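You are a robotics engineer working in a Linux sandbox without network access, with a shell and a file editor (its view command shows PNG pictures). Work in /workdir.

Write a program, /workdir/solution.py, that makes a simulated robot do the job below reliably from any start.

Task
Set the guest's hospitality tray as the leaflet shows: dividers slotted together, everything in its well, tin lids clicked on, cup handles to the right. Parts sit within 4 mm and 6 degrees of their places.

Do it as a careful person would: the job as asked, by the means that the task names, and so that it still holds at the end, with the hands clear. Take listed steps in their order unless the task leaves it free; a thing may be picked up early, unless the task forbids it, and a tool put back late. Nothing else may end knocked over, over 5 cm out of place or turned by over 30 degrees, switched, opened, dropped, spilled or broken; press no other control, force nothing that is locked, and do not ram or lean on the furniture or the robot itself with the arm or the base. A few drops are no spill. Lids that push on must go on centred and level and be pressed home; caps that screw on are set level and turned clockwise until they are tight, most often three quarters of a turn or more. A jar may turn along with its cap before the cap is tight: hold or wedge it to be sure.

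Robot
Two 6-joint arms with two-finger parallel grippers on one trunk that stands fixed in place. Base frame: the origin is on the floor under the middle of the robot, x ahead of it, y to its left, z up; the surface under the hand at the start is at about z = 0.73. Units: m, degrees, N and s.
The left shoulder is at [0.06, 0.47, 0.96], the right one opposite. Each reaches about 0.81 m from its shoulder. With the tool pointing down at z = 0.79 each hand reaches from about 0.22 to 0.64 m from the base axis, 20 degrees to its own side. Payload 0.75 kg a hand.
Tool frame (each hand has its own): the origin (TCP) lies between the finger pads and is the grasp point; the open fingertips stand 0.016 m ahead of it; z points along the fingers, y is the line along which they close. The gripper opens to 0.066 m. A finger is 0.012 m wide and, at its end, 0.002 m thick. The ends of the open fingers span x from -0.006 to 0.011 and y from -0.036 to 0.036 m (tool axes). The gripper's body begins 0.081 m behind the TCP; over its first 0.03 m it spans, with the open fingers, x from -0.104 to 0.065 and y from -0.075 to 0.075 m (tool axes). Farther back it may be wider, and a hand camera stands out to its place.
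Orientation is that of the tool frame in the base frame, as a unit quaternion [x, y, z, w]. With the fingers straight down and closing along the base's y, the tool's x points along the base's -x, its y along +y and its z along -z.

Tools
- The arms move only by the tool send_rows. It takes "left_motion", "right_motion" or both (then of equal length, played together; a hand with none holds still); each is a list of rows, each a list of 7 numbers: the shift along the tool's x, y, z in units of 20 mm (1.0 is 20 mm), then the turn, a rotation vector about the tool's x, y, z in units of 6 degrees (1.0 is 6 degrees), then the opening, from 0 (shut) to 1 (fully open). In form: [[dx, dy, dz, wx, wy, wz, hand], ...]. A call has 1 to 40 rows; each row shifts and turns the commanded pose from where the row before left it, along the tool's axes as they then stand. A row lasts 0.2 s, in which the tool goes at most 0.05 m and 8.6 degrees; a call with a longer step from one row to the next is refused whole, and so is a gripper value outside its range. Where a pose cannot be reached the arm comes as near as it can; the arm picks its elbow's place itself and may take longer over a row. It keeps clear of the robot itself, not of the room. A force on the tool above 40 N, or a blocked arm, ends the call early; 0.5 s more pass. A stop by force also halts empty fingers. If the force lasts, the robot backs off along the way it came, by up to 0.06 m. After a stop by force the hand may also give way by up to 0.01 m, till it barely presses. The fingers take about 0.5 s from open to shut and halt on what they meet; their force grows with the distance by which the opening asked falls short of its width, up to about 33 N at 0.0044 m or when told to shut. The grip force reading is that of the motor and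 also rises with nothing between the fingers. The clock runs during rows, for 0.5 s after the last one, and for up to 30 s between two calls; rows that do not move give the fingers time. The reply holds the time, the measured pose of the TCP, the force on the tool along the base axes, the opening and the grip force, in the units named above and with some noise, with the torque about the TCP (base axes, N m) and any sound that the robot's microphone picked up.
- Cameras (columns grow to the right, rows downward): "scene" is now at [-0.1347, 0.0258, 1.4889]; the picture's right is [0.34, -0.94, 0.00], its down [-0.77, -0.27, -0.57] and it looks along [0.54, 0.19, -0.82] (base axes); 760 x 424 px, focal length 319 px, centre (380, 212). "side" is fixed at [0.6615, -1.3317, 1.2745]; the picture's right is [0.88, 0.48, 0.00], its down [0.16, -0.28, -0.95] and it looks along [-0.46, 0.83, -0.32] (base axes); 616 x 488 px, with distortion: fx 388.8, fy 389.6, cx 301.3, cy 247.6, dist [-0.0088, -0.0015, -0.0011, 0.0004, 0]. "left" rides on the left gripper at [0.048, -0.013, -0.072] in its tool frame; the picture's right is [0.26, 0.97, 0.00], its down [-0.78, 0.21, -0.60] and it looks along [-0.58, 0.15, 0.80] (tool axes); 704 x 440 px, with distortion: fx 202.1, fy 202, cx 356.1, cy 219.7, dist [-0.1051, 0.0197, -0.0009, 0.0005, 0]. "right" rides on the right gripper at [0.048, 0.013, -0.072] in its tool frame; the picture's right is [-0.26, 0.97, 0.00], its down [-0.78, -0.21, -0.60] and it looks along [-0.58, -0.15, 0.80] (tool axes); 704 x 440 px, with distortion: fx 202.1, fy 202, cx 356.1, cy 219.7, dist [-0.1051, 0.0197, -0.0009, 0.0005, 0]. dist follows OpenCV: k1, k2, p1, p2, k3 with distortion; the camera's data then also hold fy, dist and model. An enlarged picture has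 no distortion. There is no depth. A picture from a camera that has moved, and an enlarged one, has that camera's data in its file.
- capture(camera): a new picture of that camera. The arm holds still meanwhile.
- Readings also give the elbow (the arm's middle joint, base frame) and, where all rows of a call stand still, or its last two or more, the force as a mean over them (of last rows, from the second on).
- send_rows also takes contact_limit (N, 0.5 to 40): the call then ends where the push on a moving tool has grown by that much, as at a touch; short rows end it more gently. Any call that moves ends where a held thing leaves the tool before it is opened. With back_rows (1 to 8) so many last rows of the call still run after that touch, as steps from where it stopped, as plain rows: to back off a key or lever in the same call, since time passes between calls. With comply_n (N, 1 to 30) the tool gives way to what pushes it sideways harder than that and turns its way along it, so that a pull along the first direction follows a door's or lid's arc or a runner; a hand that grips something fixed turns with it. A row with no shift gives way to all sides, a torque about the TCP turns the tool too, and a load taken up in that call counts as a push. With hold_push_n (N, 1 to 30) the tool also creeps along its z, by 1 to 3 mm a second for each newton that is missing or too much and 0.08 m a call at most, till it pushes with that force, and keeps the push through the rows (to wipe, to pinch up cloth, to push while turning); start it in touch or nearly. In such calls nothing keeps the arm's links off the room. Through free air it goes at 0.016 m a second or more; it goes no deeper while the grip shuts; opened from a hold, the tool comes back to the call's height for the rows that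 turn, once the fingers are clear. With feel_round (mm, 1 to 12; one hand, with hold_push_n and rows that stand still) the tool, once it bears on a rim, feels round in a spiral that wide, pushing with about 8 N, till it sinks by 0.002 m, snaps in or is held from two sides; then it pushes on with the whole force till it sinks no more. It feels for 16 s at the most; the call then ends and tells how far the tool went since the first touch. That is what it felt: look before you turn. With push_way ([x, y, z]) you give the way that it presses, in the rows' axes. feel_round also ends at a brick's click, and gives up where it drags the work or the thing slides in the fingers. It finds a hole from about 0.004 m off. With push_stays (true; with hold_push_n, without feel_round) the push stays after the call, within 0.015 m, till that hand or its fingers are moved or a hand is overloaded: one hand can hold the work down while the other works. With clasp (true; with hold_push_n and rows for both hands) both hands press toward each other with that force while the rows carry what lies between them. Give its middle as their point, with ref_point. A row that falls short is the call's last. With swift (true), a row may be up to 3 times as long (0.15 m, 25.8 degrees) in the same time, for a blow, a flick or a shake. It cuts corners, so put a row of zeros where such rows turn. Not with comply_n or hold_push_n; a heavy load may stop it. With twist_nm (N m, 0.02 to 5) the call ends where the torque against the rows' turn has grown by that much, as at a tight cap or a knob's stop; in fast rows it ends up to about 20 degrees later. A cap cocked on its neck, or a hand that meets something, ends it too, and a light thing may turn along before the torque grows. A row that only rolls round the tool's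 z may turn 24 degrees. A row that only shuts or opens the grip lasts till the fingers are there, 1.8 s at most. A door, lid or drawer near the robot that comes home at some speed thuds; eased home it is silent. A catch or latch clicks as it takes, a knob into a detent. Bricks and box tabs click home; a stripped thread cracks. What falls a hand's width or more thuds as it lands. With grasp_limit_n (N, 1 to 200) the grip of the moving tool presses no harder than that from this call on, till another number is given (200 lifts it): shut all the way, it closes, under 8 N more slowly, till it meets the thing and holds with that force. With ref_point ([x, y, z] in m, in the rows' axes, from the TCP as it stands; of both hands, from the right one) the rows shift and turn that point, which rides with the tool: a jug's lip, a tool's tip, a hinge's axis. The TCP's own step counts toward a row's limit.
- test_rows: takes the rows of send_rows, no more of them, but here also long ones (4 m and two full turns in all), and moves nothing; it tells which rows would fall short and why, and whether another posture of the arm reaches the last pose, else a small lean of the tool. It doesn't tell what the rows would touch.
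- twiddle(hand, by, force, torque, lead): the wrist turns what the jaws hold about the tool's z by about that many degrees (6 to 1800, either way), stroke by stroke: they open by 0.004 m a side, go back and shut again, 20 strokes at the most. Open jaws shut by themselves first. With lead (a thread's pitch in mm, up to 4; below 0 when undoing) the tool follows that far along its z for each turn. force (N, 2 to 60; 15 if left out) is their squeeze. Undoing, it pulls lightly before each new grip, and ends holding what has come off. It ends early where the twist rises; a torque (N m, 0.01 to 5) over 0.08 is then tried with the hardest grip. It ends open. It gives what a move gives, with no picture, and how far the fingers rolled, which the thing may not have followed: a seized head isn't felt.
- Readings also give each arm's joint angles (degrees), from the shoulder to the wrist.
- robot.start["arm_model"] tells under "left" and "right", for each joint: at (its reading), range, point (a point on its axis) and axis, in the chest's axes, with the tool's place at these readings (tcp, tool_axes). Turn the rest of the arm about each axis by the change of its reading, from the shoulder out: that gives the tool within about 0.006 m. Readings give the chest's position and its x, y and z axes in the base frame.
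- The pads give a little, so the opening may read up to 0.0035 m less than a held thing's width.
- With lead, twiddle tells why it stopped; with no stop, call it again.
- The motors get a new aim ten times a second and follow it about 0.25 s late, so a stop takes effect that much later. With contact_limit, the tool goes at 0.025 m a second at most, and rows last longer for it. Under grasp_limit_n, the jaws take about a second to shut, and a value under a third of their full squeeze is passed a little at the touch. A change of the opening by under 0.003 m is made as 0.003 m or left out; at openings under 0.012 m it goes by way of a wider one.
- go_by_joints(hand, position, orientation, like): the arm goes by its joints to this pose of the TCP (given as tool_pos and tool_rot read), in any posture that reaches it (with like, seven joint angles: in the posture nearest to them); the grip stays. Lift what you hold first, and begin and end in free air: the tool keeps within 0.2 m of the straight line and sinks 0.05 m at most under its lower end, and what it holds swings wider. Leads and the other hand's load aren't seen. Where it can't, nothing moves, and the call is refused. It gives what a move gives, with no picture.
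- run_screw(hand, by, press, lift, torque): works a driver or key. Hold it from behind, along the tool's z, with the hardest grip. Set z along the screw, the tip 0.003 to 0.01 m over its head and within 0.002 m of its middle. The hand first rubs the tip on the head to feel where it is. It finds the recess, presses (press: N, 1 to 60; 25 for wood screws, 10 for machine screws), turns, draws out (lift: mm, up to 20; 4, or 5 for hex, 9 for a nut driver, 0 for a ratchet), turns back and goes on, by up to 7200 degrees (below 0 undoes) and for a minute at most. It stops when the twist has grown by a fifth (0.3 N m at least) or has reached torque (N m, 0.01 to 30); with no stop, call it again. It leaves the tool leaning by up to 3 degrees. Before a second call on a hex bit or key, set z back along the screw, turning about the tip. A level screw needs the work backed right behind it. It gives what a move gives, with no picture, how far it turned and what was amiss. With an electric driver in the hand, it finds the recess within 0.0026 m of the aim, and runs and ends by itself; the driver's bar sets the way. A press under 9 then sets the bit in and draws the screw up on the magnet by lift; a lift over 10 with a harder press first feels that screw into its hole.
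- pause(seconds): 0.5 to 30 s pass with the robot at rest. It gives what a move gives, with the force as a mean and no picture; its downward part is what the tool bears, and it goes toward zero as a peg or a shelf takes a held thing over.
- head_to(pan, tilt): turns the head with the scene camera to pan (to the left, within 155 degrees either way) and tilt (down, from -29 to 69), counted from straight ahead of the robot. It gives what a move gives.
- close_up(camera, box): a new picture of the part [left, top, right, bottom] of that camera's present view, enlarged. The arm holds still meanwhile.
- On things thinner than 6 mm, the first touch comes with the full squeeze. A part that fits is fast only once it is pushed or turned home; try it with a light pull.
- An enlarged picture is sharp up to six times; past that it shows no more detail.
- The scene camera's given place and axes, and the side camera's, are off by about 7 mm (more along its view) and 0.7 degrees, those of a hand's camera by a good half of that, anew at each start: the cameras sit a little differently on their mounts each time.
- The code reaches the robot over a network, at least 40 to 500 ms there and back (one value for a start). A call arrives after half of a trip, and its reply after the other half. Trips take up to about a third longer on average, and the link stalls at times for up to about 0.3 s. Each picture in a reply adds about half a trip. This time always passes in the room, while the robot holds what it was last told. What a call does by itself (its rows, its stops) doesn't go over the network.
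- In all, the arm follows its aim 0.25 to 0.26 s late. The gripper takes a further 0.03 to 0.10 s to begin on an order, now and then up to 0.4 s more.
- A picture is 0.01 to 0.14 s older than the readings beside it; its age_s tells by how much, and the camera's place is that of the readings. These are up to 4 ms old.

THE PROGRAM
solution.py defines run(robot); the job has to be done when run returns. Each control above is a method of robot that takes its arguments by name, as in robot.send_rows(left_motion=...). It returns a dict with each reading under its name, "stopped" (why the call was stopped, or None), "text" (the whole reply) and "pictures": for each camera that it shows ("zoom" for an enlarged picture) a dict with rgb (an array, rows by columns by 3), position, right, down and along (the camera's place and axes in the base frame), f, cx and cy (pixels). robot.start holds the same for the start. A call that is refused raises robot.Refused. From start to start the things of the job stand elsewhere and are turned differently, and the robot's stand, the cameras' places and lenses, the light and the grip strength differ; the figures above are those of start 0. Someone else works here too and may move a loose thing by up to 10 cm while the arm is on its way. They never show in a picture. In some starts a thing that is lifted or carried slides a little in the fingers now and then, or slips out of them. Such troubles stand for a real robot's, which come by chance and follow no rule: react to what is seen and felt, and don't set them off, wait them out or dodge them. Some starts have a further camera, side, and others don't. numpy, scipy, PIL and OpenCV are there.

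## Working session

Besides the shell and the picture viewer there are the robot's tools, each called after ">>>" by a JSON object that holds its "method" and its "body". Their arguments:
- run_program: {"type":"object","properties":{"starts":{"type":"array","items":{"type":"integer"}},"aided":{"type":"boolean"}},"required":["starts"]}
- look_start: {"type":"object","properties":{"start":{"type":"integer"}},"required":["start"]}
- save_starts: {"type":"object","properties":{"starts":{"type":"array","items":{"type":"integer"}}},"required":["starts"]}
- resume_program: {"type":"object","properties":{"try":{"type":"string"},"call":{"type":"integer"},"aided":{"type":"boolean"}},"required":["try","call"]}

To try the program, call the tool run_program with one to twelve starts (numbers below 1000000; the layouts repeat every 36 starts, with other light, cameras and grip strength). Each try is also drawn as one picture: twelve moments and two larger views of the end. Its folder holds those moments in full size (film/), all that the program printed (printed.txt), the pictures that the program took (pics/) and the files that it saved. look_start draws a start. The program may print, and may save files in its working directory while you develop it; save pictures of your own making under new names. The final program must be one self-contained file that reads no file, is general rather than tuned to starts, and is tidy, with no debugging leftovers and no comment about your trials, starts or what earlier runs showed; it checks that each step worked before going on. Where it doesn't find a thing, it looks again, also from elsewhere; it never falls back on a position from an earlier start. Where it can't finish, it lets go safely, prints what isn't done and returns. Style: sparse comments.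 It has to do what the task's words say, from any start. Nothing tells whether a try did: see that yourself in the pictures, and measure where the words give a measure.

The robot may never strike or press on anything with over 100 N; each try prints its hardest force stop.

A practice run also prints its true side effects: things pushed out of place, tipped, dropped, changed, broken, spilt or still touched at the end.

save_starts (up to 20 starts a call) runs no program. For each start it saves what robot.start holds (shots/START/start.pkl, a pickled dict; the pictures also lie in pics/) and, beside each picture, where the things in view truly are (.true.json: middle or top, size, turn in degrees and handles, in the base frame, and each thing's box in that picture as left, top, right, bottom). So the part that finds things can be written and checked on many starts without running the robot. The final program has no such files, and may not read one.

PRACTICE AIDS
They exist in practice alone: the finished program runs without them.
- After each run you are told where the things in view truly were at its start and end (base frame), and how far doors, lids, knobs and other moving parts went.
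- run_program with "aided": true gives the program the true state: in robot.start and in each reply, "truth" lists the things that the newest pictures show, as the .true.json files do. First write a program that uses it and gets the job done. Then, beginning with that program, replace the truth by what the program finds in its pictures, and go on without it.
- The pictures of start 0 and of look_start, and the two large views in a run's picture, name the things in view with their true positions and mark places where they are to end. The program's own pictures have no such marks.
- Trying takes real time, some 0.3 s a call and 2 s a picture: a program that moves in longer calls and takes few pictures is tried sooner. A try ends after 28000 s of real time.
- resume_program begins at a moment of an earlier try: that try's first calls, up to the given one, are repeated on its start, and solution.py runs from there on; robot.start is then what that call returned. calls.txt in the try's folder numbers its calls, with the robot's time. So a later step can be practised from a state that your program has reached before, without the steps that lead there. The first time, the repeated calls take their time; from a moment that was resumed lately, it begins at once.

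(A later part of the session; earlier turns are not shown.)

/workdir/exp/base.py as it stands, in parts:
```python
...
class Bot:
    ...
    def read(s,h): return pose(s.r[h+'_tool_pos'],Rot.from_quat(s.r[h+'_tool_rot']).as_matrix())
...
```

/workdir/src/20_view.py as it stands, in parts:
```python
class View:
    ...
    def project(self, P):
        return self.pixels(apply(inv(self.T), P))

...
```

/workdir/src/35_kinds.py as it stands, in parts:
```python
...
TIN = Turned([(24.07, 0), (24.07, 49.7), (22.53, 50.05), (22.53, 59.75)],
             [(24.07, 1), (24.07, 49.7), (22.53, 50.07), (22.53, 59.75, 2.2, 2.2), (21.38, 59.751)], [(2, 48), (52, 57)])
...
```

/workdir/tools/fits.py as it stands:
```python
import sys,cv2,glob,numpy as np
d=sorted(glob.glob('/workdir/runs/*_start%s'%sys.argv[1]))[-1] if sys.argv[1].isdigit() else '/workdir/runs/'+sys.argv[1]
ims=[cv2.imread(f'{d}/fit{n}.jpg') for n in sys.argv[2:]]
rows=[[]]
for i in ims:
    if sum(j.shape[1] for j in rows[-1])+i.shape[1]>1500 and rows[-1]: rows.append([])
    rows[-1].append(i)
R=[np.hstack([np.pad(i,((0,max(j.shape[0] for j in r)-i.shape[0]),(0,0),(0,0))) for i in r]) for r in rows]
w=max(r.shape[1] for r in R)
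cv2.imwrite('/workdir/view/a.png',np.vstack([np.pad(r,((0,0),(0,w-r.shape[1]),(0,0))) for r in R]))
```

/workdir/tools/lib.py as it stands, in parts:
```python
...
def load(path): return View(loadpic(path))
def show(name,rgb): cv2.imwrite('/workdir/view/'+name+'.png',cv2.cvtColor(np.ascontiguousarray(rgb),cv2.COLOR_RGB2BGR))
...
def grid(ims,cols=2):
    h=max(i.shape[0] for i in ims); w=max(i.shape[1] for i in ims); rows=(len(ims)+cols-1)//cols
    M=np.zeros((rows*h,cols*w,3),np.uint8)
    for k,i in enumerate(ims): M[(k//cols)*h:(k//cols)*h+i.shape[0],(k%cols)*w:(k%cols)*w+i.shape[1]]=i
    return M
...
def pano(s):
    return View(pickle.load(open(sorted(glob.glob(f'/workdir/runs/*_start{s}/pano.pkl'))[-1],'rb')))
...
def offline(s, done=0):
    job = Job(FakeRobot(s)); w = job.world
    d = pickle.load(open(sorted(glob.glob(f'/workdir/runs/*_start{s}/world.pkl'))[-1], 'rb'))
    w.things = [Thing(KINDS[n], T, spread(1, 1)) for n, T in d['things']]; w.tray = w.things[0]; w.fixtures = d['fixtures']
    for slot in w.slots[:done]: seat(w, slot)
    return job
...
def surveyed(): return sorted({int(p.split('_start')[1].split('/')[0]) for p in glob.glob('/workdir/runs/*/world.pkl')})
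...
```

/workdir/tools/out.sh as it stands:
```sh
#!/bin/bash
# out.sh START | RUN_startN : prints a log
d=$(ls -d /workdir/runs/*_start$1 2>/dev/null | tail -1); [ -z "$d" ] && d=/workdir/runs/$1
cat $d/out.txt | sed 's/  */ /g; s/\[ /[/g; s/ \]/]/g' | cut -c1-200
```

View /workdir/view/a.png

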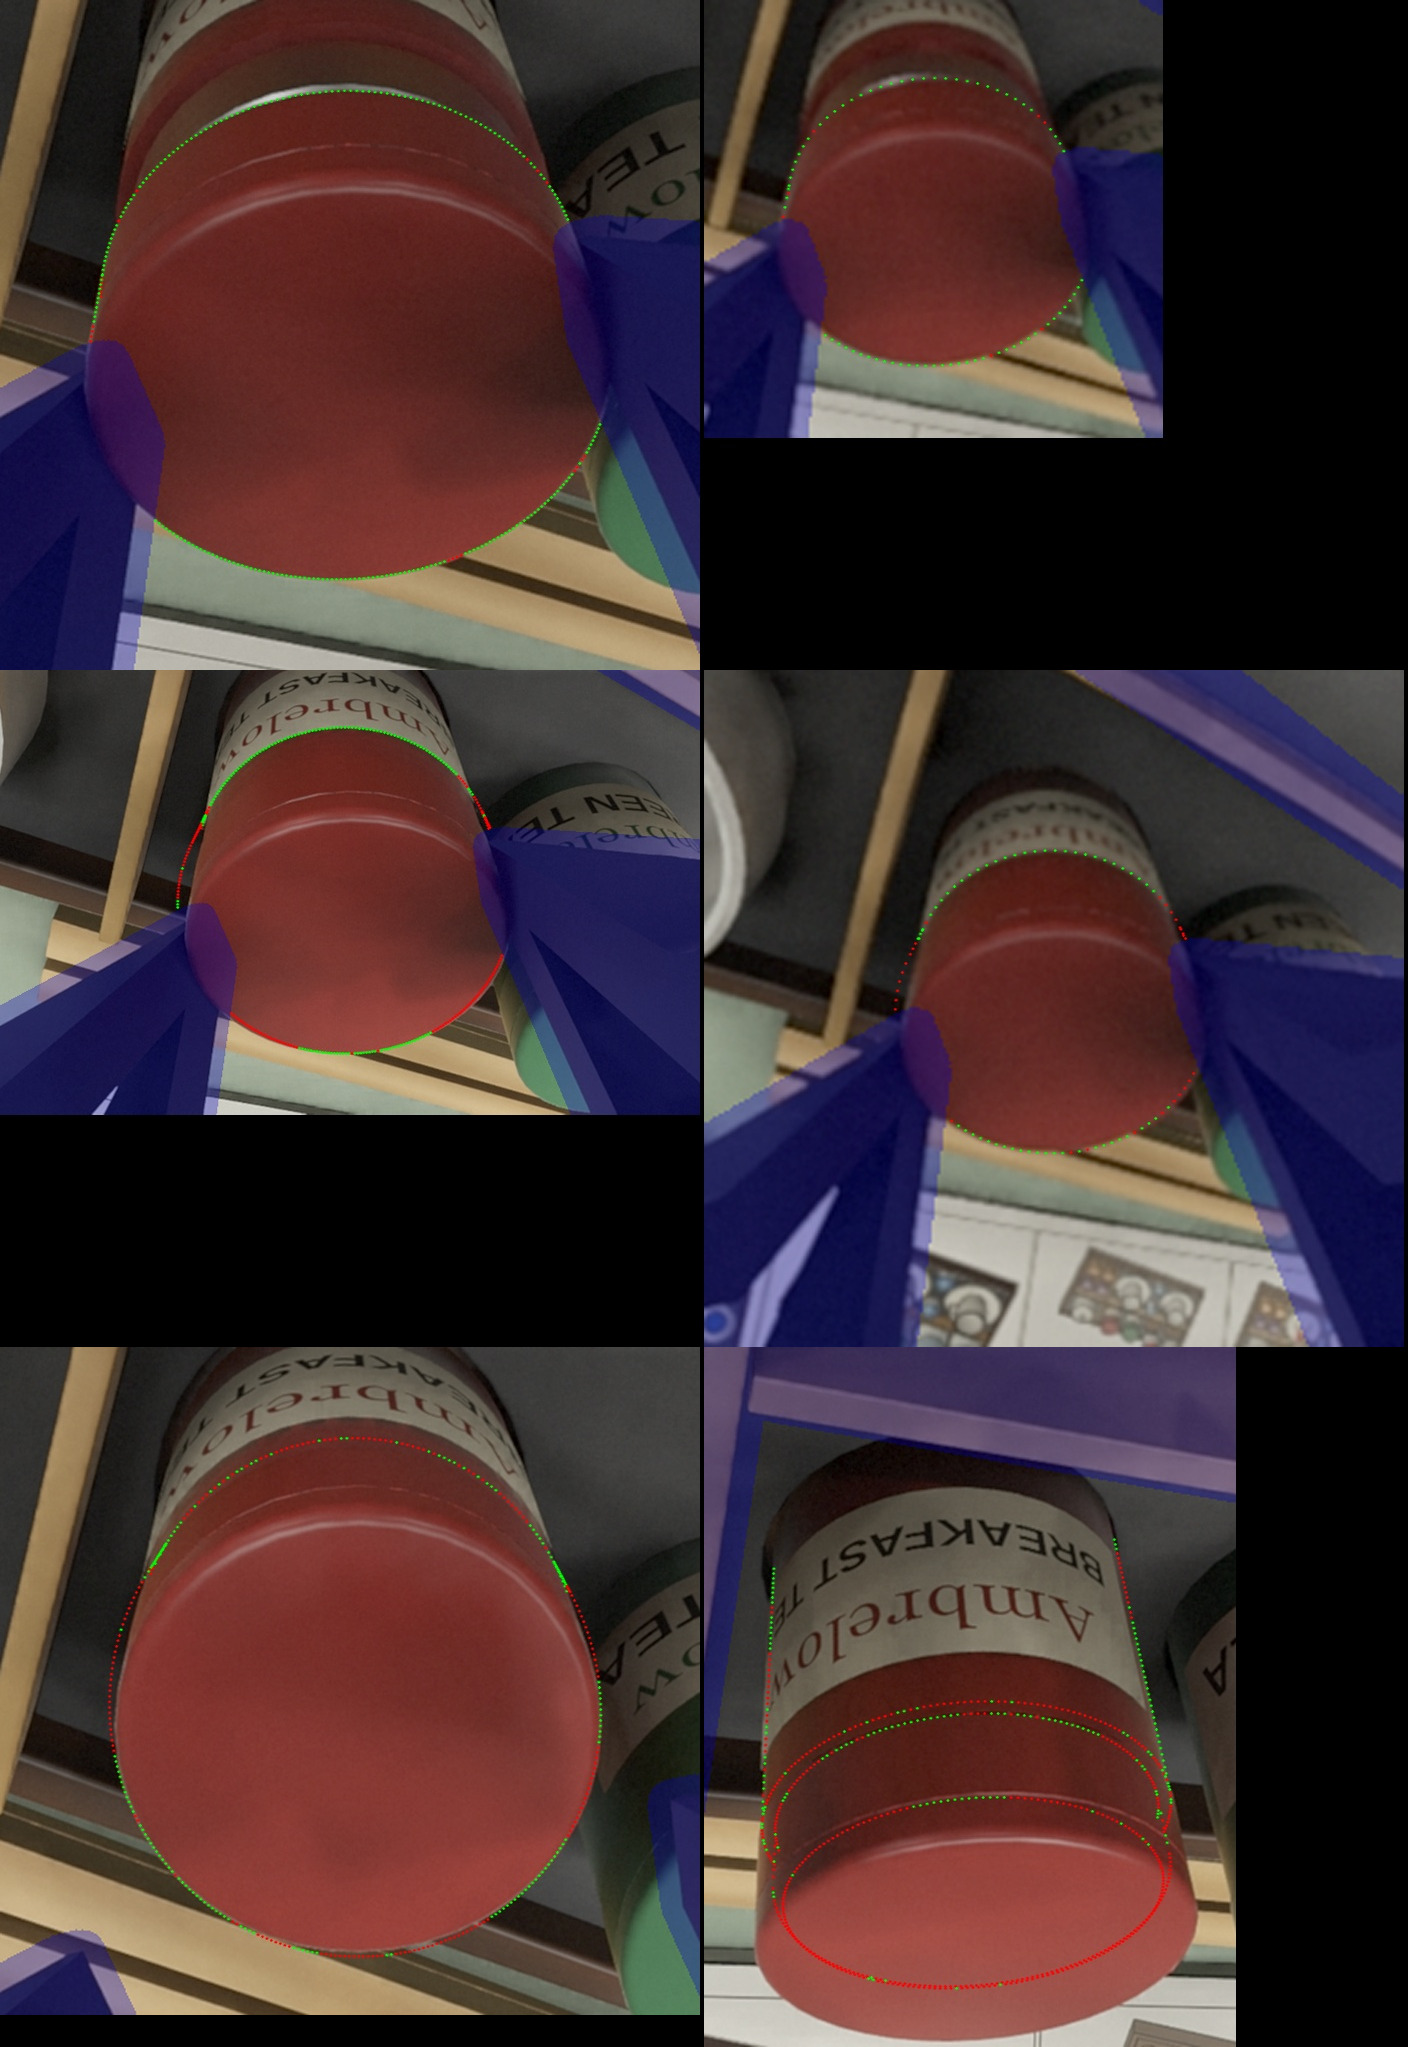

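```bash
cd /workdir; tools/out.sh 034_start18 | grep -v "check c\|HANDLE" | awk '/PICK/ {p=1} p' | sed -n 1,95p | cut -c1-150
```

```text
PICK c43 long divider left [647.95 63.18 733.34] grasp [-161.83 0. 35.18] lean 30 q [-14. 77. 29. -31. 66. 82.]
 travel c45 right [260.1 -700.1 1030.] err [0.25 0.84 0.59 0.04 0.1 0.24]
 travel c47 left [320.76 212.5 950.] err [0.23 0.47 -0.28 -0.11 -0.15 -0.01]
 fit28 c48 fingers m0.91 n86 d [-3.42 -3.48 -7.42 0.03 -0.08 -0.01] sd [0.12 0.14 0.28]
 fit29 c48 tray m0.88 n689 d [-9.16 -3.62 1.44 -2.52 2.86 4.18] sd [0.96 0.84 1.3]
 travel c50 left [325.35 46.8 930.] err [-0.66 -0.93 -0.93 -0.03 0.26 -0.14]
 fit30 c51 tray m0.92 n963 d [2.27 2.64 0.17 0.47 0.07 0.05] sd [0.49 0.29 0.49]
 travel c53 left [486.53 210.03 860.] err [0.74 1.12 -0.7 0.16 0.04 0.22]
 fit31 c54 tray m0.92 n1138 d [-1.18 -0.47 -0.6 -0.16 -0.04 -0.02] sd [0.22 0.36 0.33]
 travel c56 left [635.45 224.53 815.99] err [1.39 1.53 1.2 0.29 -0.41 -0.07]
 fit32 c59 capsule m0.58 n119 d [-1.42 0.99 -2.21 0.01 -0. 0.] sd [0.41 2.56 0.52]
 fit33 c60 capsule m0.44 n60 d [-1.85 1.24 -2.73 -0.02 0. -0.01] sd [0.52 2.85 0.45]
 travel c62 left [635.45 224.53 803.82] err [-1.07 -1.27 0.31 0.32 -0.1 0.]
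 fit34 c63 divider m0.87 n441 d [-0.34 -0.7 -0.77 -0.14 0.15 -0.16] sd [0.21 0.81 0.79]
 straight c67 err [-0.05 0.53 -0.45 0.07 -0.1 0.11] F [-15.4 3.1 2.] w 16.9
 fit35 c68 divider m0.87 n442 d [-0. -0.59 -0.25 0. 0.1 -0.05] sd [0.16 0.58 0.61]
 lower c73 err [-0.24 0.15 -0.78 -0.33 -0.29 -0.]
 grip c75 w 3.0 f 21.0
 straight c78 err [0.02 1.58 -3.22 0.39 0.23 0.15] F [-3. 0.2 -4.6] w 3.0
 fit36 c79 divider m0.93 n71 d [0.33 -1.12 2.4 -0.76 -0.09 0.03] sd [0.97 0.75 4.17]
 HELD [-2.19 0.25 -1.52 -0.04 -0.76 -0.01] w 3.0
PUT c79 long divider [0. 14.3 7.55]
 travel c82 left [470.3 234.94 804.93] err [0.49 -0.79 -0.47 0.13 -0.01 -0.19]
 fit37 c84 divider m0.94 n115 d [-0.08 0.17 -0.01 0.01 0.08 -0.] sd [0.83 0.75 4.52]
 fit38 c84 tray m0.95 n1104 d [-0.09 -0.52 0.47 -0.19 0.01 -0.1] sd [0.18 0.2 0.16]
 look_down c84 True thing-goal [-0.03 -0.14 31.13] tilt 0.3 w 3.0
 straight c85 err [-0.12 -0.13 -0.82 0.09 -0.05 0.03] F [2.8 -0.9 2.7] w 3.0
 lower c87 err [0.19 0.3 -0.77 0.15 -0.12 -0.02]
 fit39 c89 divider m0.94 n115 d [0.08 -0.01 -0.07 0.01 -0.03 0.02] sd [0.84 0.74 4.77]
 fit40 c89 tray m0.94 n1013 d [0.02 -0.32 -0.22 -0.02 -0.03 0.03] sd [0.17 0.16 0.14]
 look_down c89 True thing-goal [0.26 0.59 21.81] tilt 0.2 w 3.0
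 lower c93 err [0.09 0.24 1.31 0.09 -0.02 -0.]
 push c99 5 at [477.01 72.5 752.59] F [3. -2.5 8.6]
 sink c99 err [-0.18 0.04 15.1 0.29 -0.32 -0.3] F [3. -2.5 8.6]
 fit41 c102 divider m0.92 n114 d [-0.06 0.3 -2. 0.71 -0.09 -0.05] sd [0.88 0.82 5.05]
 fit42 c102 tray m0.92 n941 d [-0.04 0.11 -0.11 0. -0.03 0.01] sd [0.2 0.17 0.16]
 look_down c102 True thing-goal [-0.31 0.21 13.17] tilt 1.1 w 3.0
 straight c104 err [-0.33 0.31 -2.86 0.18 0.23 0.02] F [7.2 -3. -5.1] w 3.0
 lower c107 err [-0.07 -0.12 1.61 -0.07 0.21 0.06]
 fit43 c109 divider m0.95 n117 d [-0.32 0.03 -0.59 0.24 0.05 -0.09] sd [0.87 0.76 5.09]
 fit44 c109 tray m0.94 n1034 d [0.02 0.03 0.03 -0.01 -0.01 0.02] sd [0.17 0.17 0.13]
 look_down c109 True thing-goal [-0.21 -0.33 23.43] tilt 0.3 w 3.0
 lower c117 err [-1.77 1.52 -1.91 0.65 0.7 -0.08]
 push c122 5 at [477.4 72.34 751.96] F [0.9 -1.2 10.9]
 sink c122 err [0.01 0.05 14.47 0.46 0.13 -0.21] F [0.9 -1.2 10.9]
 fit45 c125 divider m0.88 n105 d [-0.29 0.16 -1.35 0.53 0.05 -0.1] sd [0.91 0.85 5.3]
 fit46 c125 tray m0.92 n931 d [0.33 -0.11 0.03 -0.03 -0. 0.06] sd [0.2 0.17 0.15]
 look_down c125 True thing-goal [-0.14 0.03 13.3] tilt 1.0 w 3.0
 straight c127 err [-0.1 0.3 -1.36 0.12 0.21 -0.06] F [8.2 -2.7 -4.9] w 3.0
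 lower c133 err [0.72 0.74 -0.88 0.21 0.22 0.12]
 fit47 c135 divider m0.93 n111 d [-0.44 0.19 -1.23 0.44 0.1 -0.14] sd [0.95 0.82 5.4]
 fit48 c135 tray m0.94 n1013 d [-0.03 -0.09 0.09 -0.03 0.02 0.02] sd [0.17 0.17 0.14]
 look_down c135 True thing-goal [0.7 0.8 20.25] tilt 0.7 w 3.0
 lower c138 err [0.04 0.16 0.3 0.48 0.47 0.06]
 push c141 5 at [474.04 75.48 750.17] F [2. 0.1 6.2]
 sink c151 err [0.01 -0.51 -1.78 0.02 0.36 -0.05] F [-4.5 2.7 6.1]
 fit49 c154 divider m0.48 n26 d [0.21 -0.14 1.69 -0.47 -0.02 0.07] sd [1.16 0.93 5.33]
 fit50 c154 divider m0.45 n25 d [0.58 0.99 -0.3 0.34 0.28 0.29] sd [4.75 2.9 12.74]
TROUBLE c154 Looking again: the long divider is not to be seen in the fingers.
 straight c159 err [-1.77 0.32 -1.79 0.02 0.1 -0.51] F [8.7 -2.8 -5.] w 3.0
 travel c161 left [260.1 699.9 1030.] err [-0.2 -0.03 1. 0.1 -0.02 -0.1]
SURVEY c168 missing [] open [0, 1, 2]
PUT c168 long divider [0. 14.3 7.55]
 travel c170 left [469.05 235.55 804.66] err [-0.64 0.04 -0.13 0.27 0.07 0.18]
 fit61 c172 divider m0.90 n107 d [0.48 -0.4 1.44 -0.47 -0.09 0.17] sd [0.96 0.77 5.6]
 fit62 c172 tray m0.95 n1138 d [-0.57 -0.08 0.07 -0.04 0.01 -0.02] sd [0.16 0.2 0.14]
 look_down c172 True thing-goal [0.87 -0.11 32.93] tilt 0.2 w 3.0
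 straight c173 err [0.75 -1.01 -0.34 -0.25 -0.08 0.09] F [-7.3 2.7 2.1] w 3.0
 lower c179 err [-1.22 0.51 -1.71 0.27 0.5 -0.09]
 fit63 c181 divider m0.95 n114 d [0.29 0.05 1.01 -0.34 -0.02 0.1] sd [0.9 0.77 5.67]
 fit64 c181 tray m0.94 n979 d [0.3 -0.21 -0.16 -0.01 -0.02 0.01] sd [0.16 0.16 0.13]
 look_down c181 True thing-goal [-1.22 0.77 21.9] tilt 0.5 w 3.0
 lower c188 err [1.18 -0.46 0.88 -0.45 0.1 0.11]
 sink c198 err [0.33 -0.34 -0.66 -0.33 0.18 -0.] F [-4.6 1. 6.4]
 fit65 c201 divider m0.36 n21 d [0.15 -0. 0.79 -0.19 0.02 0.05] sd [1.14 0.95 5.62]
 fit66 c201 divider m0.31 n12 d [0.81 0.25 -0.36 2.63 0.48 0.29] sd [5.32 3.4 9.37]
TROUBLE c201 Looking again: the long divider is not to be seen in the fingers.
 straight c206 err [-0.37 0.02 -1.51 0.23 -0.17 -0.31] F [-0.1 -0.1 -4.7] w 3.0
 travel c208 left [260.1 699.9 1030.] err [-0.25 -0.11 1.14 -0.07 -0. -0.11]
SURVEY c215 missing [] open [0, 1, 2]
PUT c215 long divider [0. 14.3 7.55]
 travel c217 left [468.76 235.56 804.52] err [0.42 0.36 -0.03 0.2 0.09 0.2]
 fit77 c219 divider m0.91 n109 d [0.32 -0.11 1.47 -0.44 -0.02 0.12] sd [0.95 0.78 5.62]
 fit78 c219 tray m0.95 n1102 d [-0.41 -0.09 0.05 -0.02 -0.01 -0.01] sd [0.17 0.19 0.14]
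 look_down c219 True thing-goal [1.66 0.47 33.27] tilt 0.2 w 3.0
 straight c221 err [0.77 -0.3 0.33 -0.14 -0.16 0.16] F [2.2 0.7 2.7] w 3.0
 lower c227 err [-0.86 0.26 -0.01 0.12 -0. -0.19]
 fit79 c229 divider m0.94 n114 d [0.08 -0.06 0.89 -0.33 -0. 0.03] sd [0.94 0.75 5.48]
 fit80 c229 tray m0.93 n1000 d [0.09 -0.02 0.04 -0.01 0. -0.] sd [0.16 0.17 0.13]
 look_down c229 True thing-goal [-0.87 0.21 23.3] tilt 0.2 w 3.0
 lower c236 err [-0.48 -0.03 -0.13 -0.2 -0.01 -0.21]
 push c240 5 at [476.72 73.08 752.86] F [2.4 -1.4 10.2]
 sink c240 err [0.3 0.11 15.31 0.14 -0.15 -0.14] F [2.4 -1.4 10.2]
 fit81 c243 divider m0.87 n104 d [-0.22 0.03 -1.14 0.44 -0.02 -0.09] sd [0.98 0.85 5.79]
 fit82 c243 tray m0.93 n943 d [-0.06 0.16 -0.29 -0. -0.01 0.01] sd [0.2 0.17 0.15]
```

```bash
cd /workdir; python tools/fits.py 034_start18 47 49 65; python - <<'E'
import cv2
a=cv2.imread('/workdir/view/a.png'); cv2.imwrite('/workdir/view/a.png',cv2.resize(a,None,fx=.8,fy=.8,interpolation=cv2.INTER_AREA))
E
tools/out.sh 034_start27 | grep -v "check c\|HANDLE" | grep -B12 "TROUBLE c95" | cut -c1-150
```

```text
 fit31 c69 divider m0.78 n103 d [-0.38 -0.17 -0.48 -0.16 0.13 0.11] sd [1.19 0.77 4.66]
 fit32 c69 tray m0.91 n948 d [0.58 0.52 -0.1 0.04 0.06 0.03] sd [0.2 0.17 0.19]
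 look_down c69 True thing-goal [-0.92 -0.85 32.38] tilt 0.2 w 3.0
 straight c71 err [-3.8 -1.27 -2.76 -0.4 0.53 0.3] F [-6. -4.5 1.8] w 3.0
 lower c72 err [-0.09 -0.94 0.46 -0.32 -0.03 -0.05]
 fit33 c74 divider m0.84 n107 d [-0.41 -0.04 -0.26 -0.09 0.08 0.14] sd [1.2 0.8 5.1]
 fit34 c74 tray m0.89 n850 d [-1.09 0.43 0.11 -0. 0.08 0.03] sd [0.19 0.15 0.16]
 look_down c74 True thing-goal [0.55 -1.43 22.56] tilt 0.4 w 3.0
 lower c81 err [-0.28 0.03 -0.44 -0.1 0.35 -0.02]
 sink c92 err [1.06 -0.19 -0.55 -0.24 0.44 -0.2] F [-7.2 -5.1 7.4]
 fit35 c95 divider m0.50 n38 d [-0.2 0.09 -0.08 0.01 -0.04 0.05] sd [0.98 0.97 5.24]
 fit36 c95 divider m0.46 n34 d [-0.06 0.15 -0.38 -0.01 0.03 -0.01] sd [4.15 3.72 18.03]
TROUBLE c95 Looking again: the long divider is not to be seen in the fingers.
```

View /workdir/view/a.png

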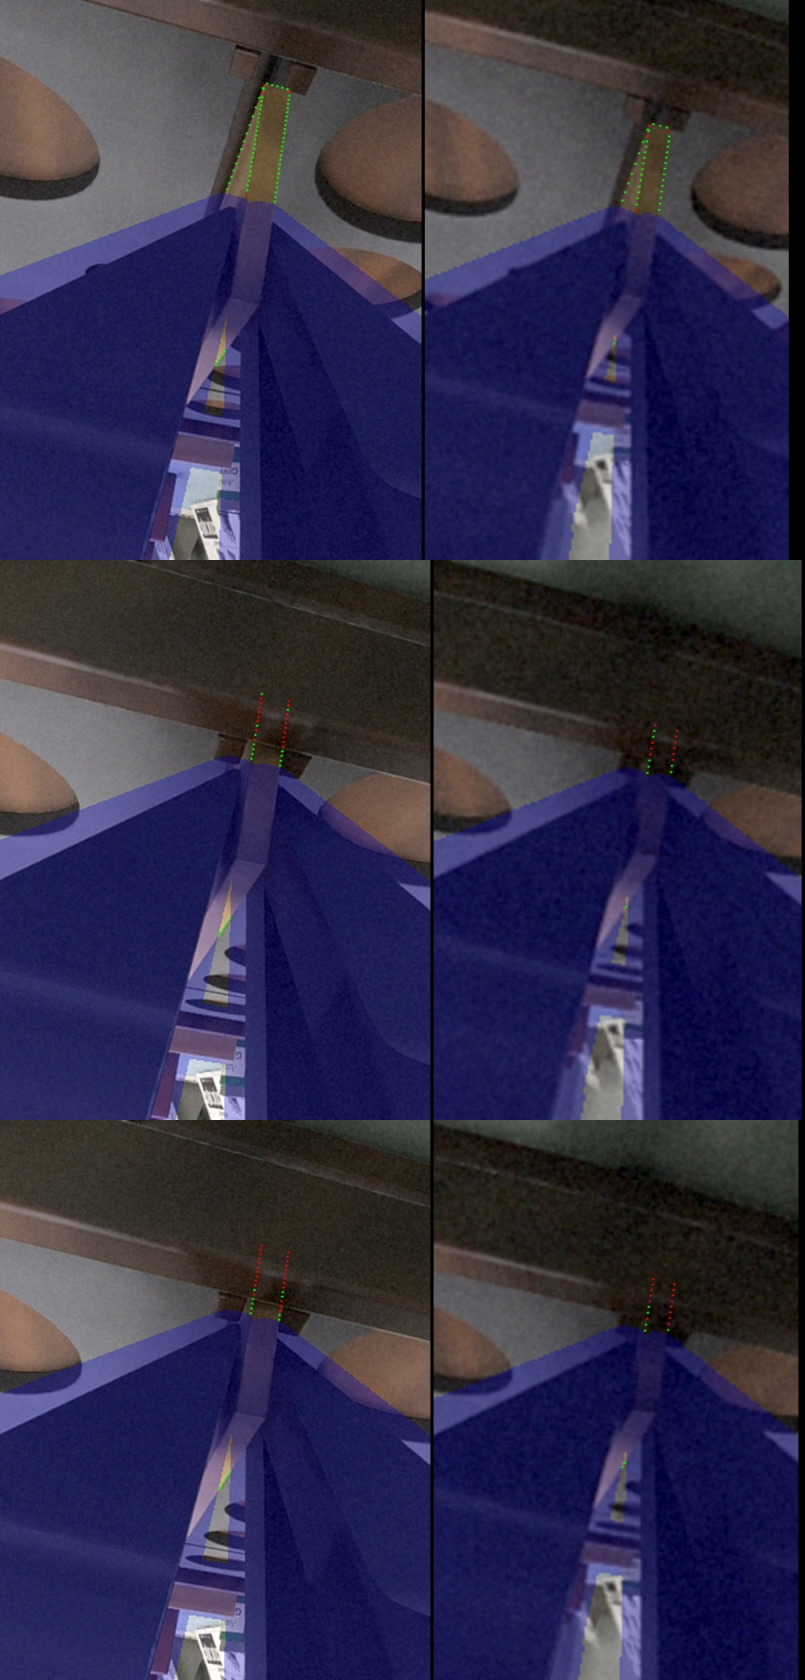

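```bash
cd /workdir; tools/out.sh 034_start18 | grep -v "check c\|HANDLE" | awk '/sink c240/ {p=1} p' | grep -v "straight\|tray m\|push\|travel" | sed -n 1,75p | cut -c1-130
```

```text
 sink c240 err [0.3 0.11 15.31 0.14 -0.15 -0.14] F [2.4 -1.4 10.2]
 fit81 c243 divider m0.87 n104 d [-0.22 0.03 -1.14 0.44 -0.02 -0.09] sd [0.98 0.85 5.79]
 look_down c243 True thing-goal [0.04 -0.12 14.6] tilt 0.6 w 3.0
 lower c251 err [0.07 -0. -1.75 0.05 0.01 -0.04]
 fit83 c253 divider m0.92 n108 d [-0.22 0.16 -0.9 0.32 0.04 -0.06] sd [0.98 0.81 5.65]
 look_down c253 True thing-goal [-0.08 0.53 19.64] tilt 0.4 w 3.0
 lower c256 err [-0.03 -0.41 -0.11 0.23 0.13 -0.08]
 sink c262 err [-0.63 -0.24 14.3 0.43 0.08 -0.29] F [2.7 -2.5 9.3]
 fit85 c265 divider m0.88 n102 d [-0.2 -0.01 -1.08 0.41 -0. -0.09] sd [0.99 0.87 5.86]
 look_down c265 True thing-goal [-0.84 -0.33 13.72] tilt 0.8 w 3.0
 lower c273 err [-0.09 -0.54 1.01 -0.03 0.24 -0.02]
 fit87 c275 divider m0.91 n108 d [-0.27 0.22 -0.73 0.27 0.08 -0.08] sd [0.98 0.8 5.54]
 look_down c275 True thing-goal [-0.34 -0.3 23.] tilt 0.4 w 3.0
 lower c281 err [-0.6 0.05 0.8 0.39 0.59 -0.04]
 sink c287 err [-0.2 -0.92 14.34 0.4 0.42 -0.1] F [1.8 -1.6 11.]
 fit89 c290 divider m0.85 n101 d [-0.3 -0.06 -0.69 0.23 0.06 -0.1] sd [1. 0.86 5.64]
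 look_down c290 True thing-goal [-0.25 -0.83 14.04] tilt 0.8 w 3.0
 lower c296 err [-0.06 -0.57 0.75 0.05 0.03 -0.07]
 fit91 c298 divider m0.94 n112 d [-0.23 0.21 -0.63 0.26 0.03 -0.08] sd [1.03 0.81 5.4]
 look_down c298 True thing-goal [-0.09 0.15 22.56] tilt 0.3 w 3.0
 lower c306 err [-0.64 0.32 -0.53 0.41 0.34 -0.15]
 sink c312 err [-0.56 -0.46 14.41 0.41 0.12 -0.3] F [2.4 -1.4 11.5]
 fit93 c315 divider m0.91 n106 d [-0.11 -0.08 -0.43 0.18 0.05 -0.03] sd [1.02 0.86 5.61]
 look_down c315 True thing-goal [-0.45 -0.18 14.27] tilt 0.6 w 3.0
 lower c323 err [-0.25 0.76 0.45 0.35 0.13 -0.05]
 fit95 c325 divider m0.96 n112 d [-0.31 0.37 -1.56 0.58 0.07 -0.11] sd [1.03 0.82 5.19]
 look_down c325 True thing-goal [-0.02 1.41 21.55] tilt 0.9 w 3.0
 lower c329 err [-0.18 -0.05 -0.86 0.11 0.45 -0.05]
 sink c334 err [-1.02 -0.09 14.88 0.29 0.19 -0.38] F [2. -1.3 12.2]
 fit97 c337 divider m0.92 n107 d [0.07 -0.02 -0.62 0.21 -0.06 0.01] sd [1.02 0.84 5.39]
 look_down c337 True thing-goal [-0.44 0.29 14.47] tilt 0.5 w 3.0
 lower c345 err [-0.43 0.55 0.01 0.26 0.36 -0.1]
 fit99 c347 divider m0.94 n111 d [-0.31 0.21 -0.64 0.27 0.04 -0.09] sd [1.03 0.79 5.16]
 look_down c347 True thing-goal [-0.09 1.01 21.69] tilt 0.7 w 3.0
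 lower c352 err [-0.3 -0.53 0.61 0.19 0.59 0.02]
 sink c359 err [-0.8 -0.26 14.42 0.48 0.34 -0.35] F [-1.6 -1.1 12.]
 fit101 c362 divider m0.86 n100 d [0.06 -0.04 -0.58 0.22 0.01 0.01] sd [1.01 0.84 5.22]
 look_down c362 True thing-goal [-0.42 -0.07 13.99] tilt 0.8 w 3.0
 lower c371 err [0.03 -0.24 0.34 0.15 0.18 -0.2]
 fit103 c373 divider m0.94 n109 d [-0.31 0.24 -1.01 0.39 0.06 -0.09] sd [1.03 0.78 5.11]
 look_down c373 True thing-goal [0.15 0.48 21.71] tilt 0.6 w 3.0
 lower c377 err [0.23 -0.39 0.37 0.44 0.32 -0.14]
 sink c385 err [-0.74 -0.84 15.78 -0.07 0.56 -0.37] F [1.8 -2.1 9.3]
 fit105 c388 divider m0.86 n96 d [-0.11 -0.02 -0.78 0.3 -0.06 -0.04] sd [1. 0.8 5.13]
 look_down c388 True thing-goal [-0.22 -0.57 15.43] tilt 0.4 w 3.0
 lower c393 err [-0.56 0.3 0.37 0.12 0.44 -0.08]
 fit107 c395 divider m0.95 n107 d [-0.44 0.26 -1.01 0.38 0.1 -0.14] sd [1.04 0.78 5.09]
 look_down c395 True thing-goal [-0.16 0.83 21.83] tilt 0.7 w 3.0
 lower c398 err [0.29 0.02 -0.98 0.36 0.57 -0.02]
 sink c405 err [-0.62 -0.54 14.55 0.38 0.48 -0.29] F [1.6 -1.1 12.]
 fit109 c408 divider m0.88 n100 d [-0.13 -0.05 -0.51 0.23 0.01 -0.05] sd [1.02 0.82 4.97]
 look_down c408 True thing-goal [-0.42 -0.19 14.33] tilt 0.8 w 3.0
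TROUBLE c408 Looking again: the long divider does not go in.
 lower c423 err [1.71 0.58 0.74 0.02 0. -0.01]
 sink c430 err [1.36 0.48 -1.38 0.09 0.55 0.26] F [4.3 0.2 1.]
 grip c432 w 10.0 f 0.1
PUTBACK c435
SURVEY c444 missing [] open [0, 1, 2]
 fit129 c449 cup m0.63 n85 d [0.15 -0.23 -0.71 0.04 -0.01 5.53] sd [0.35 1.47 0.37]
 fit130 c453 divider m0.76 n253 d [0.61 0.15 -0.16 -0.03 -0.08 0.19] sd [1.33 0.33 0.5]
 fit131 c453 Divider m0.66 n114 d [-0.12 -0.02 -0.33 0.01 -0. -0.] sd [0.46 0.15 0.3]
PICK c453 long divider left [651.42 62.61 733.59] grasp [-161.83 0. 35.18] lean 30 q [-14. 75. 33. -36. 65. 80.]
 fit132 c460 capsule m0.41 n56 d [0.64 0.26 -0.64 -0.02 0. -0.01] sd [0.56 2.84 0.44]
TROUBLE c460 Looking again: the mild capsule has been moved.
 grip c461 w 23.0 f 0.1
SURVEY c476 missing [] open [0, 1, 2]
 fit151 c482 divider m0.76 n254 d [0.58 0.23 -0.24 -0.03 -0.08 0.19] sd [1.34 0.34 0.51]
 fit152 c482 Divider m0.63 n109 d [-0.11 -0.01 -0.32 0.01 -0. -0.] sd [0.46 0.15 0.3]
PICK c482 long divider left [651.43 62.67 733.52] grasp [-141.83 0. 35.18] lean 30 q [-15. 78. 28. -35. 66. 77.]
 fit153 c489 divider m0.79 n376 d [0.18 -0.07 -0.5 -0.19 0.03 -0.33] sd [0.22 0.59 0.69]
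 fit154 c492 divider m0.82 n433 d [-0.09 -0.13 -0.14 -0.04 0.04 -0.05] sd [0.16 0.46 0.59]
 lower c501 err [2.55 0.43 2.75 0.97 -0.47 -0.02]
 grip c503 w 3.0 f 21.2
 fit155 c507 divider m0.91 n117 d [0. -0.67 1.95 -1.51 -0.34 -0.02] sd [0.87 0.39 2.01]
 HELD [-1.53 -0.04 -1.38 -0.18 -1.54 0.11] w 3.0
```

```bash
cd /workdir; tools/out.sh 034_start5 | grep -B4 "TROUBLE c1233\|TROUBLE c1171" | cut -c1-130;  tools/out.sh 034_start27 | grep -B4 "TROUBLE c695" | cut -c1-130; tools/out.sh 034_start18 | grep -B7 "TROUBLE c629" | cut -c1-130; tools/out.sh 034_start29 | grep -B22 -A3 "MISPLACED" | grep -v HANDLE | cut -c1-130
```

```text
 travel c1169 left [503.96 -120.41 828.71] err [-0.81 0.08 -1.39 0.22 -0.03 0.2]
 fit232 c1171 lid m0.82 n335 d [-0.09 0.12 -0.14 0.09 0.03 0.01] sd [0.11 0.09 0.05]
 fit233 c1171 tray m0.49 n135 d [-0.21 -0. 0.33 -0.02 0. -0.03] sd [0.35 0.21 0.38]
 fit234 c1171 tray m0.48 n130 d [-0.04 0.1 0.3 -0.06 0.01 -0.12] sd [0.81 0.38 0.6]
TROUBLE c1171 Looking again: the tray is not where it was.
--
 fit249 c1230 saucer m0.93 n375 d [0.89 1.93 -0.94 -0.03 -0.09 -0.03] sd [0.15 0.16 0.16]
 check c1232 bottle f202 m0.15 n52 [0.18 0.19 -0.03 -0. 0. -0.]
 fit250 c1233 bottle m0.29 n44 d [-4.04 -2.81 0.05 -0.02 -0.01 -0.] sd [1.33 1.72 0.54]
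 check c1233 bottle f625 m0.29 n153 [-4.04 -2.81 0.05 -0.02 -0.01 -0.]
TROUBLE c1233 Looking again: the bottle has been moved.
 fit178 c692 bowl m0.95 n432 d [-1.28 -1.68 1.18 0.02 -0.24 -0.17] sd [0.09 0.1 0.09]
 check c694 bottle f202 m0.23 n31 [-0.51 0.13 -0.06 -0. -0.01 -0.]
 fit179 c695 bottle m0.33 n22 d [-0.55 -3.77 2.66 0.07 0.01 0.13] sd [0.7 1.77 0.66]
 check c695 bottle f400 m0.33 n66 [-0.55 -3.77 2.66 0.07 0.01 0.13]
TROUBLE c695 Looking again: the bottle has been moved.
 fit177 c622 divider m1.00 n110 d [0.01 -0.11 -0.5 0.28 -0.05 -0.04] sd [0.87 0.52 0.83]
 PLACED c622 short divider [0.39 0.64 -2.35 -0.17] tilt 0.2 t 532
PICK c622 strong capsule right [423.13 -378.78 729.85] grasp [2.46 0.43 33.] lean 0 q [14. 38. 104. -1. 38. 2.]
 travel c624 right [425.59 -378.34 819.58] err [0.25 0.13 -0.83 -0.11 -0.32 -0.01]
 travel c628 right [425.59 -378.34 793.3] err [0.13 -0.34 0.41 0.1 0.13 0.16]
 fit178 c629 capsule m0.23 n134 d [0.28 0.06 -0.08 -0. -0. 0.] sd [0.35 0.22 0.67]
 fit179 c629 capsule m0.20 n105 d [5.87 8.24 0.04 -0.01 0. -0.] sd [0.47 0.28 0.86]
TROUBLE c629 Looking again: the strong capsule is not where it was.
 check c1209 long divider f1280 m0.90 n365 [-0.16 0.41 0.05 0.02 -0.03 0.01]
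 check c1209 short divider f1280 m0.87 n274 [0.77 -0.27 0.14 0.06 0.02 0.12]
 check c1209 strong capsule f1280 m0.99 n151 [0.31 0.09 0.1 0. -0.02 0.01]
 check c1209 strong capsule f1280 m0.99 n150 [0.1 0.07 0.06 -0. -0.03 0.02]
 check c1209 mild capsule f1280 m1.00 n154 [0.75 0.22 0.18 -0. -0.02 -0.01]
 check c1209 mild capsule f1280 m1.00 n154 [-0.11 0.12 0.04 -0. -0.03 -0.02]
 check c1209 milk f1280 m0.88 n155 [0.43 0.12 0.07 -0.01 0.02 -0.01]
 check c1209 milk f1280 m0.86 n146 [0.08 0.17 0.03 -0. 0.01 -0.]
 check c1209 green lid f1280 m0.78 n80 [0.46 0.75 0.16 -0. 0.01 -0.01]
 check c1209 red lid f1280 m0.74 n81 [0.05 0.72 0.09 0. -0.01 -0.01]
 check c1209 sugar lid f1280 m0.87 n98 [0.21 0.23 0.05 0.05 0.04 -0.01]
 check c1209 saucer f1280 m0.83 n185 [-0.03 -0.22 0.16 -0.04 0.01 -0.01]
 check c1209 saucer f1280 m0.99 n338 [-0.2 0.53 0.35 0.07 -0.15 -0.11]
SURVEY c1209 missing [] open [16, 17, 18]
 travel c1212 left [321.33 132.66 809.4] err [1.15 0.09 1.03 -0.08 -0.07 0.08]
 fit281 c1213 tray m0.95 n236 d [0.17 0.09 0.08 0.02 -0.03 -0.01] sd [0.16 0.36 0.24]
 fit282 c1214 cup m0.95 n614 d [0.69 -0.19 1.4 -0.14 0.03 0.04] sd [0.12 0.12 0.07]
 travel c1216 left [303.14 86.89 809.8] err [0.2 0.62 0.8 -0.13 0.11 0.47]
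 fit283 c1217 cup m0.91 n411 d [-0.46 -0.11 -0.4 0.01 -0. -0.26] sd [0.22 0.11 0.12]
 fit284 c1218 cup m0.90 n718 d [0.45 -0.07 0.75 -0.03 -0.01 -0.01] sd [0.15 0.08 0.07]
 MISPLACED c1218 cup [1.86 2.93 -0.36 0.4] tilt 0.1 t 1125
PICK c1218 cup left [351.3 94.09 744.89] grasp [2.46 0.43 54.] lean 0 q [-54. 48. 76. 3. 55. 29.]
 travel c1220 left [351.65 91.65 835.59] err [-0.32 0.34 0.18 0.23 -0.13 0.09]
 fit285 c1221 cup m0.84 n424 d [-0.5 0.02 -0.55 -0. 0.02 0.01] sd [0.1 0.11 0.12]
```

```bash
cd /workdir; python - <<'E'
import cv2,numpy as np
def g(r,n):
    a=cv2.imread(f'runs/034_start{r}/fit{n}.jpg'); k=380/a.shape[0]; return cv2.resize(a,None,fx=k,fy=k,interpolation=cv2.INTER_AREA)
r1=np.hstack([g(5,233)]); r2=np.hstack([g(5,250),g(27,179),g(18,178),g(18,132)])
w=max(r1.shape[1],r2.shape[1])
cv2.imwrite('view/a.png',np.vstack([np.pad(r,((0,0),(0,w-r.shape[1]),(0,0))) for r in (r1,r2)]))
E
```

```text
(no output)
```

View /workdir/view/a.png

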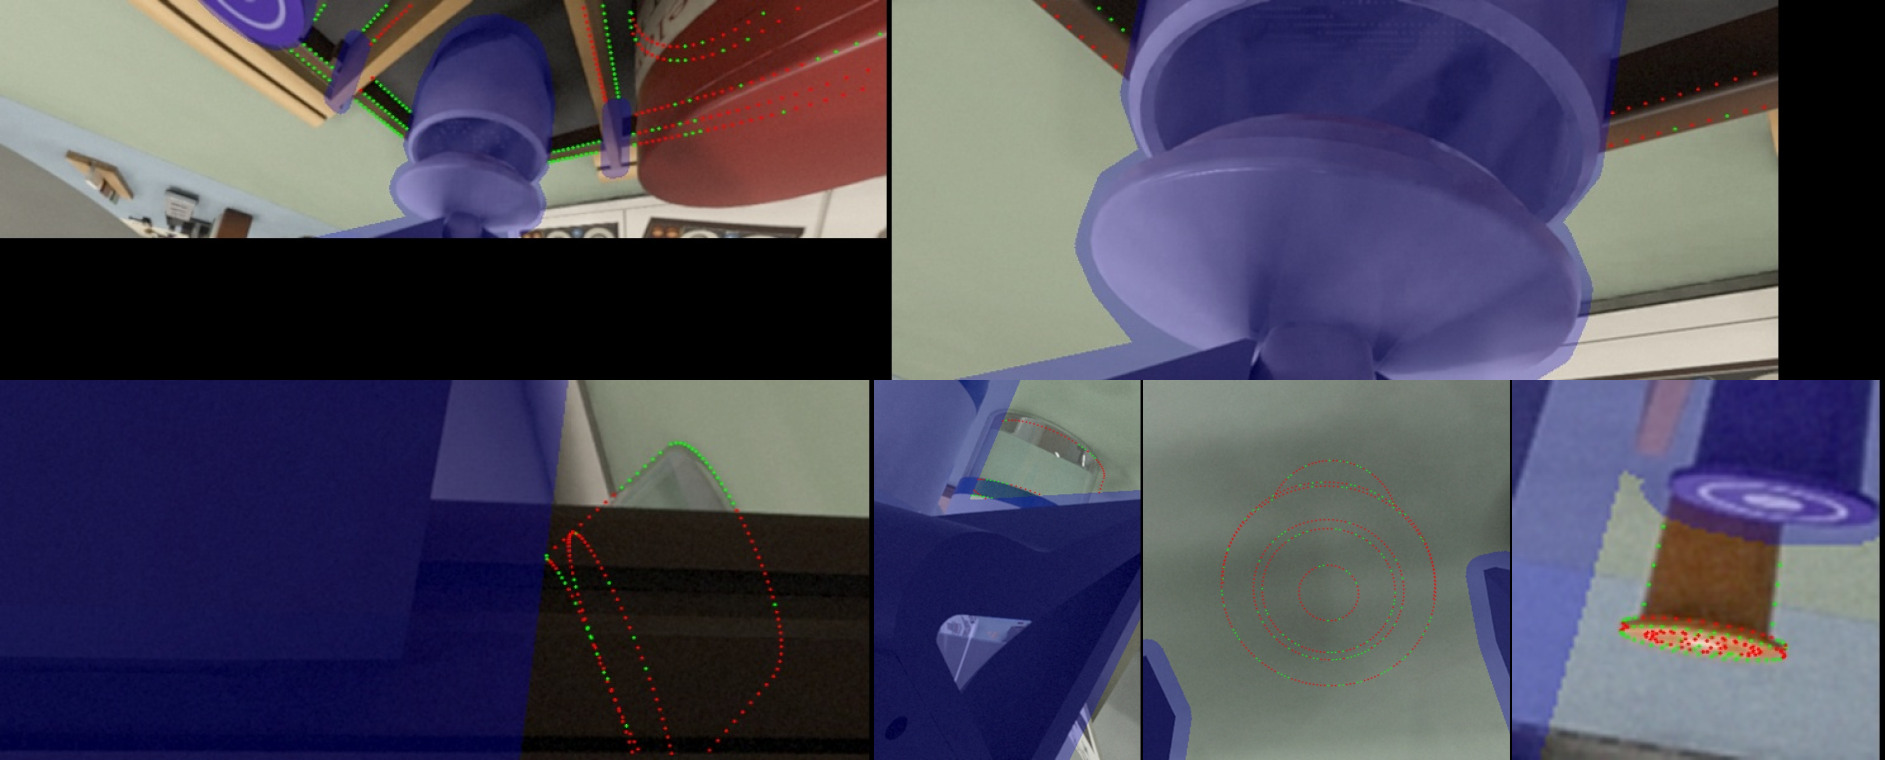

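```bash
cd /workdir; cat > /tmp/a.py <<'E'
exec(open('tools/lib.py').read())
ims=[]
for s in surveyed()[:10]:
    job=offline(s); w=job.world; v=pano(s); d=pickle.load(open(sorted(glob.glob(f'/workdir/runs/*_start{s}/world.pkl'))[-1],'rb')); v.T=d['head']
    for t in w.things:
        if t.shape is TIN:
            u=v.project(t.middle).astype(int); ims.append(cv2.resize(v.rgb[max(0,u[1]-70):u[1]+70,max(0,u[0]-60):u[0]+60],(150,175)))
show('a',grid(ims,10))
E
python /tmp/a.py; ls exp | head -50
```

```text
base.py
body.py
body2.py
bowl.py
cal2.py
cal3.py
calib.py
col.py
cupviews.py
divcal.py
divreach.py
e7.py
e8.py
e9.py
field.pkl
field.py
field2.py
fingcal.py
handle.py
jump.py
lash.py
leads.py
mask.py
noway.py
objcal.py
plan.py
present.py
reach.py
rep.py
rep2.py
resurvey.py
shapes0.py
sreach.py
steps.py
steps2.py
stiff.py
t1.py
t2.py
tfind.py
traycal.py
```

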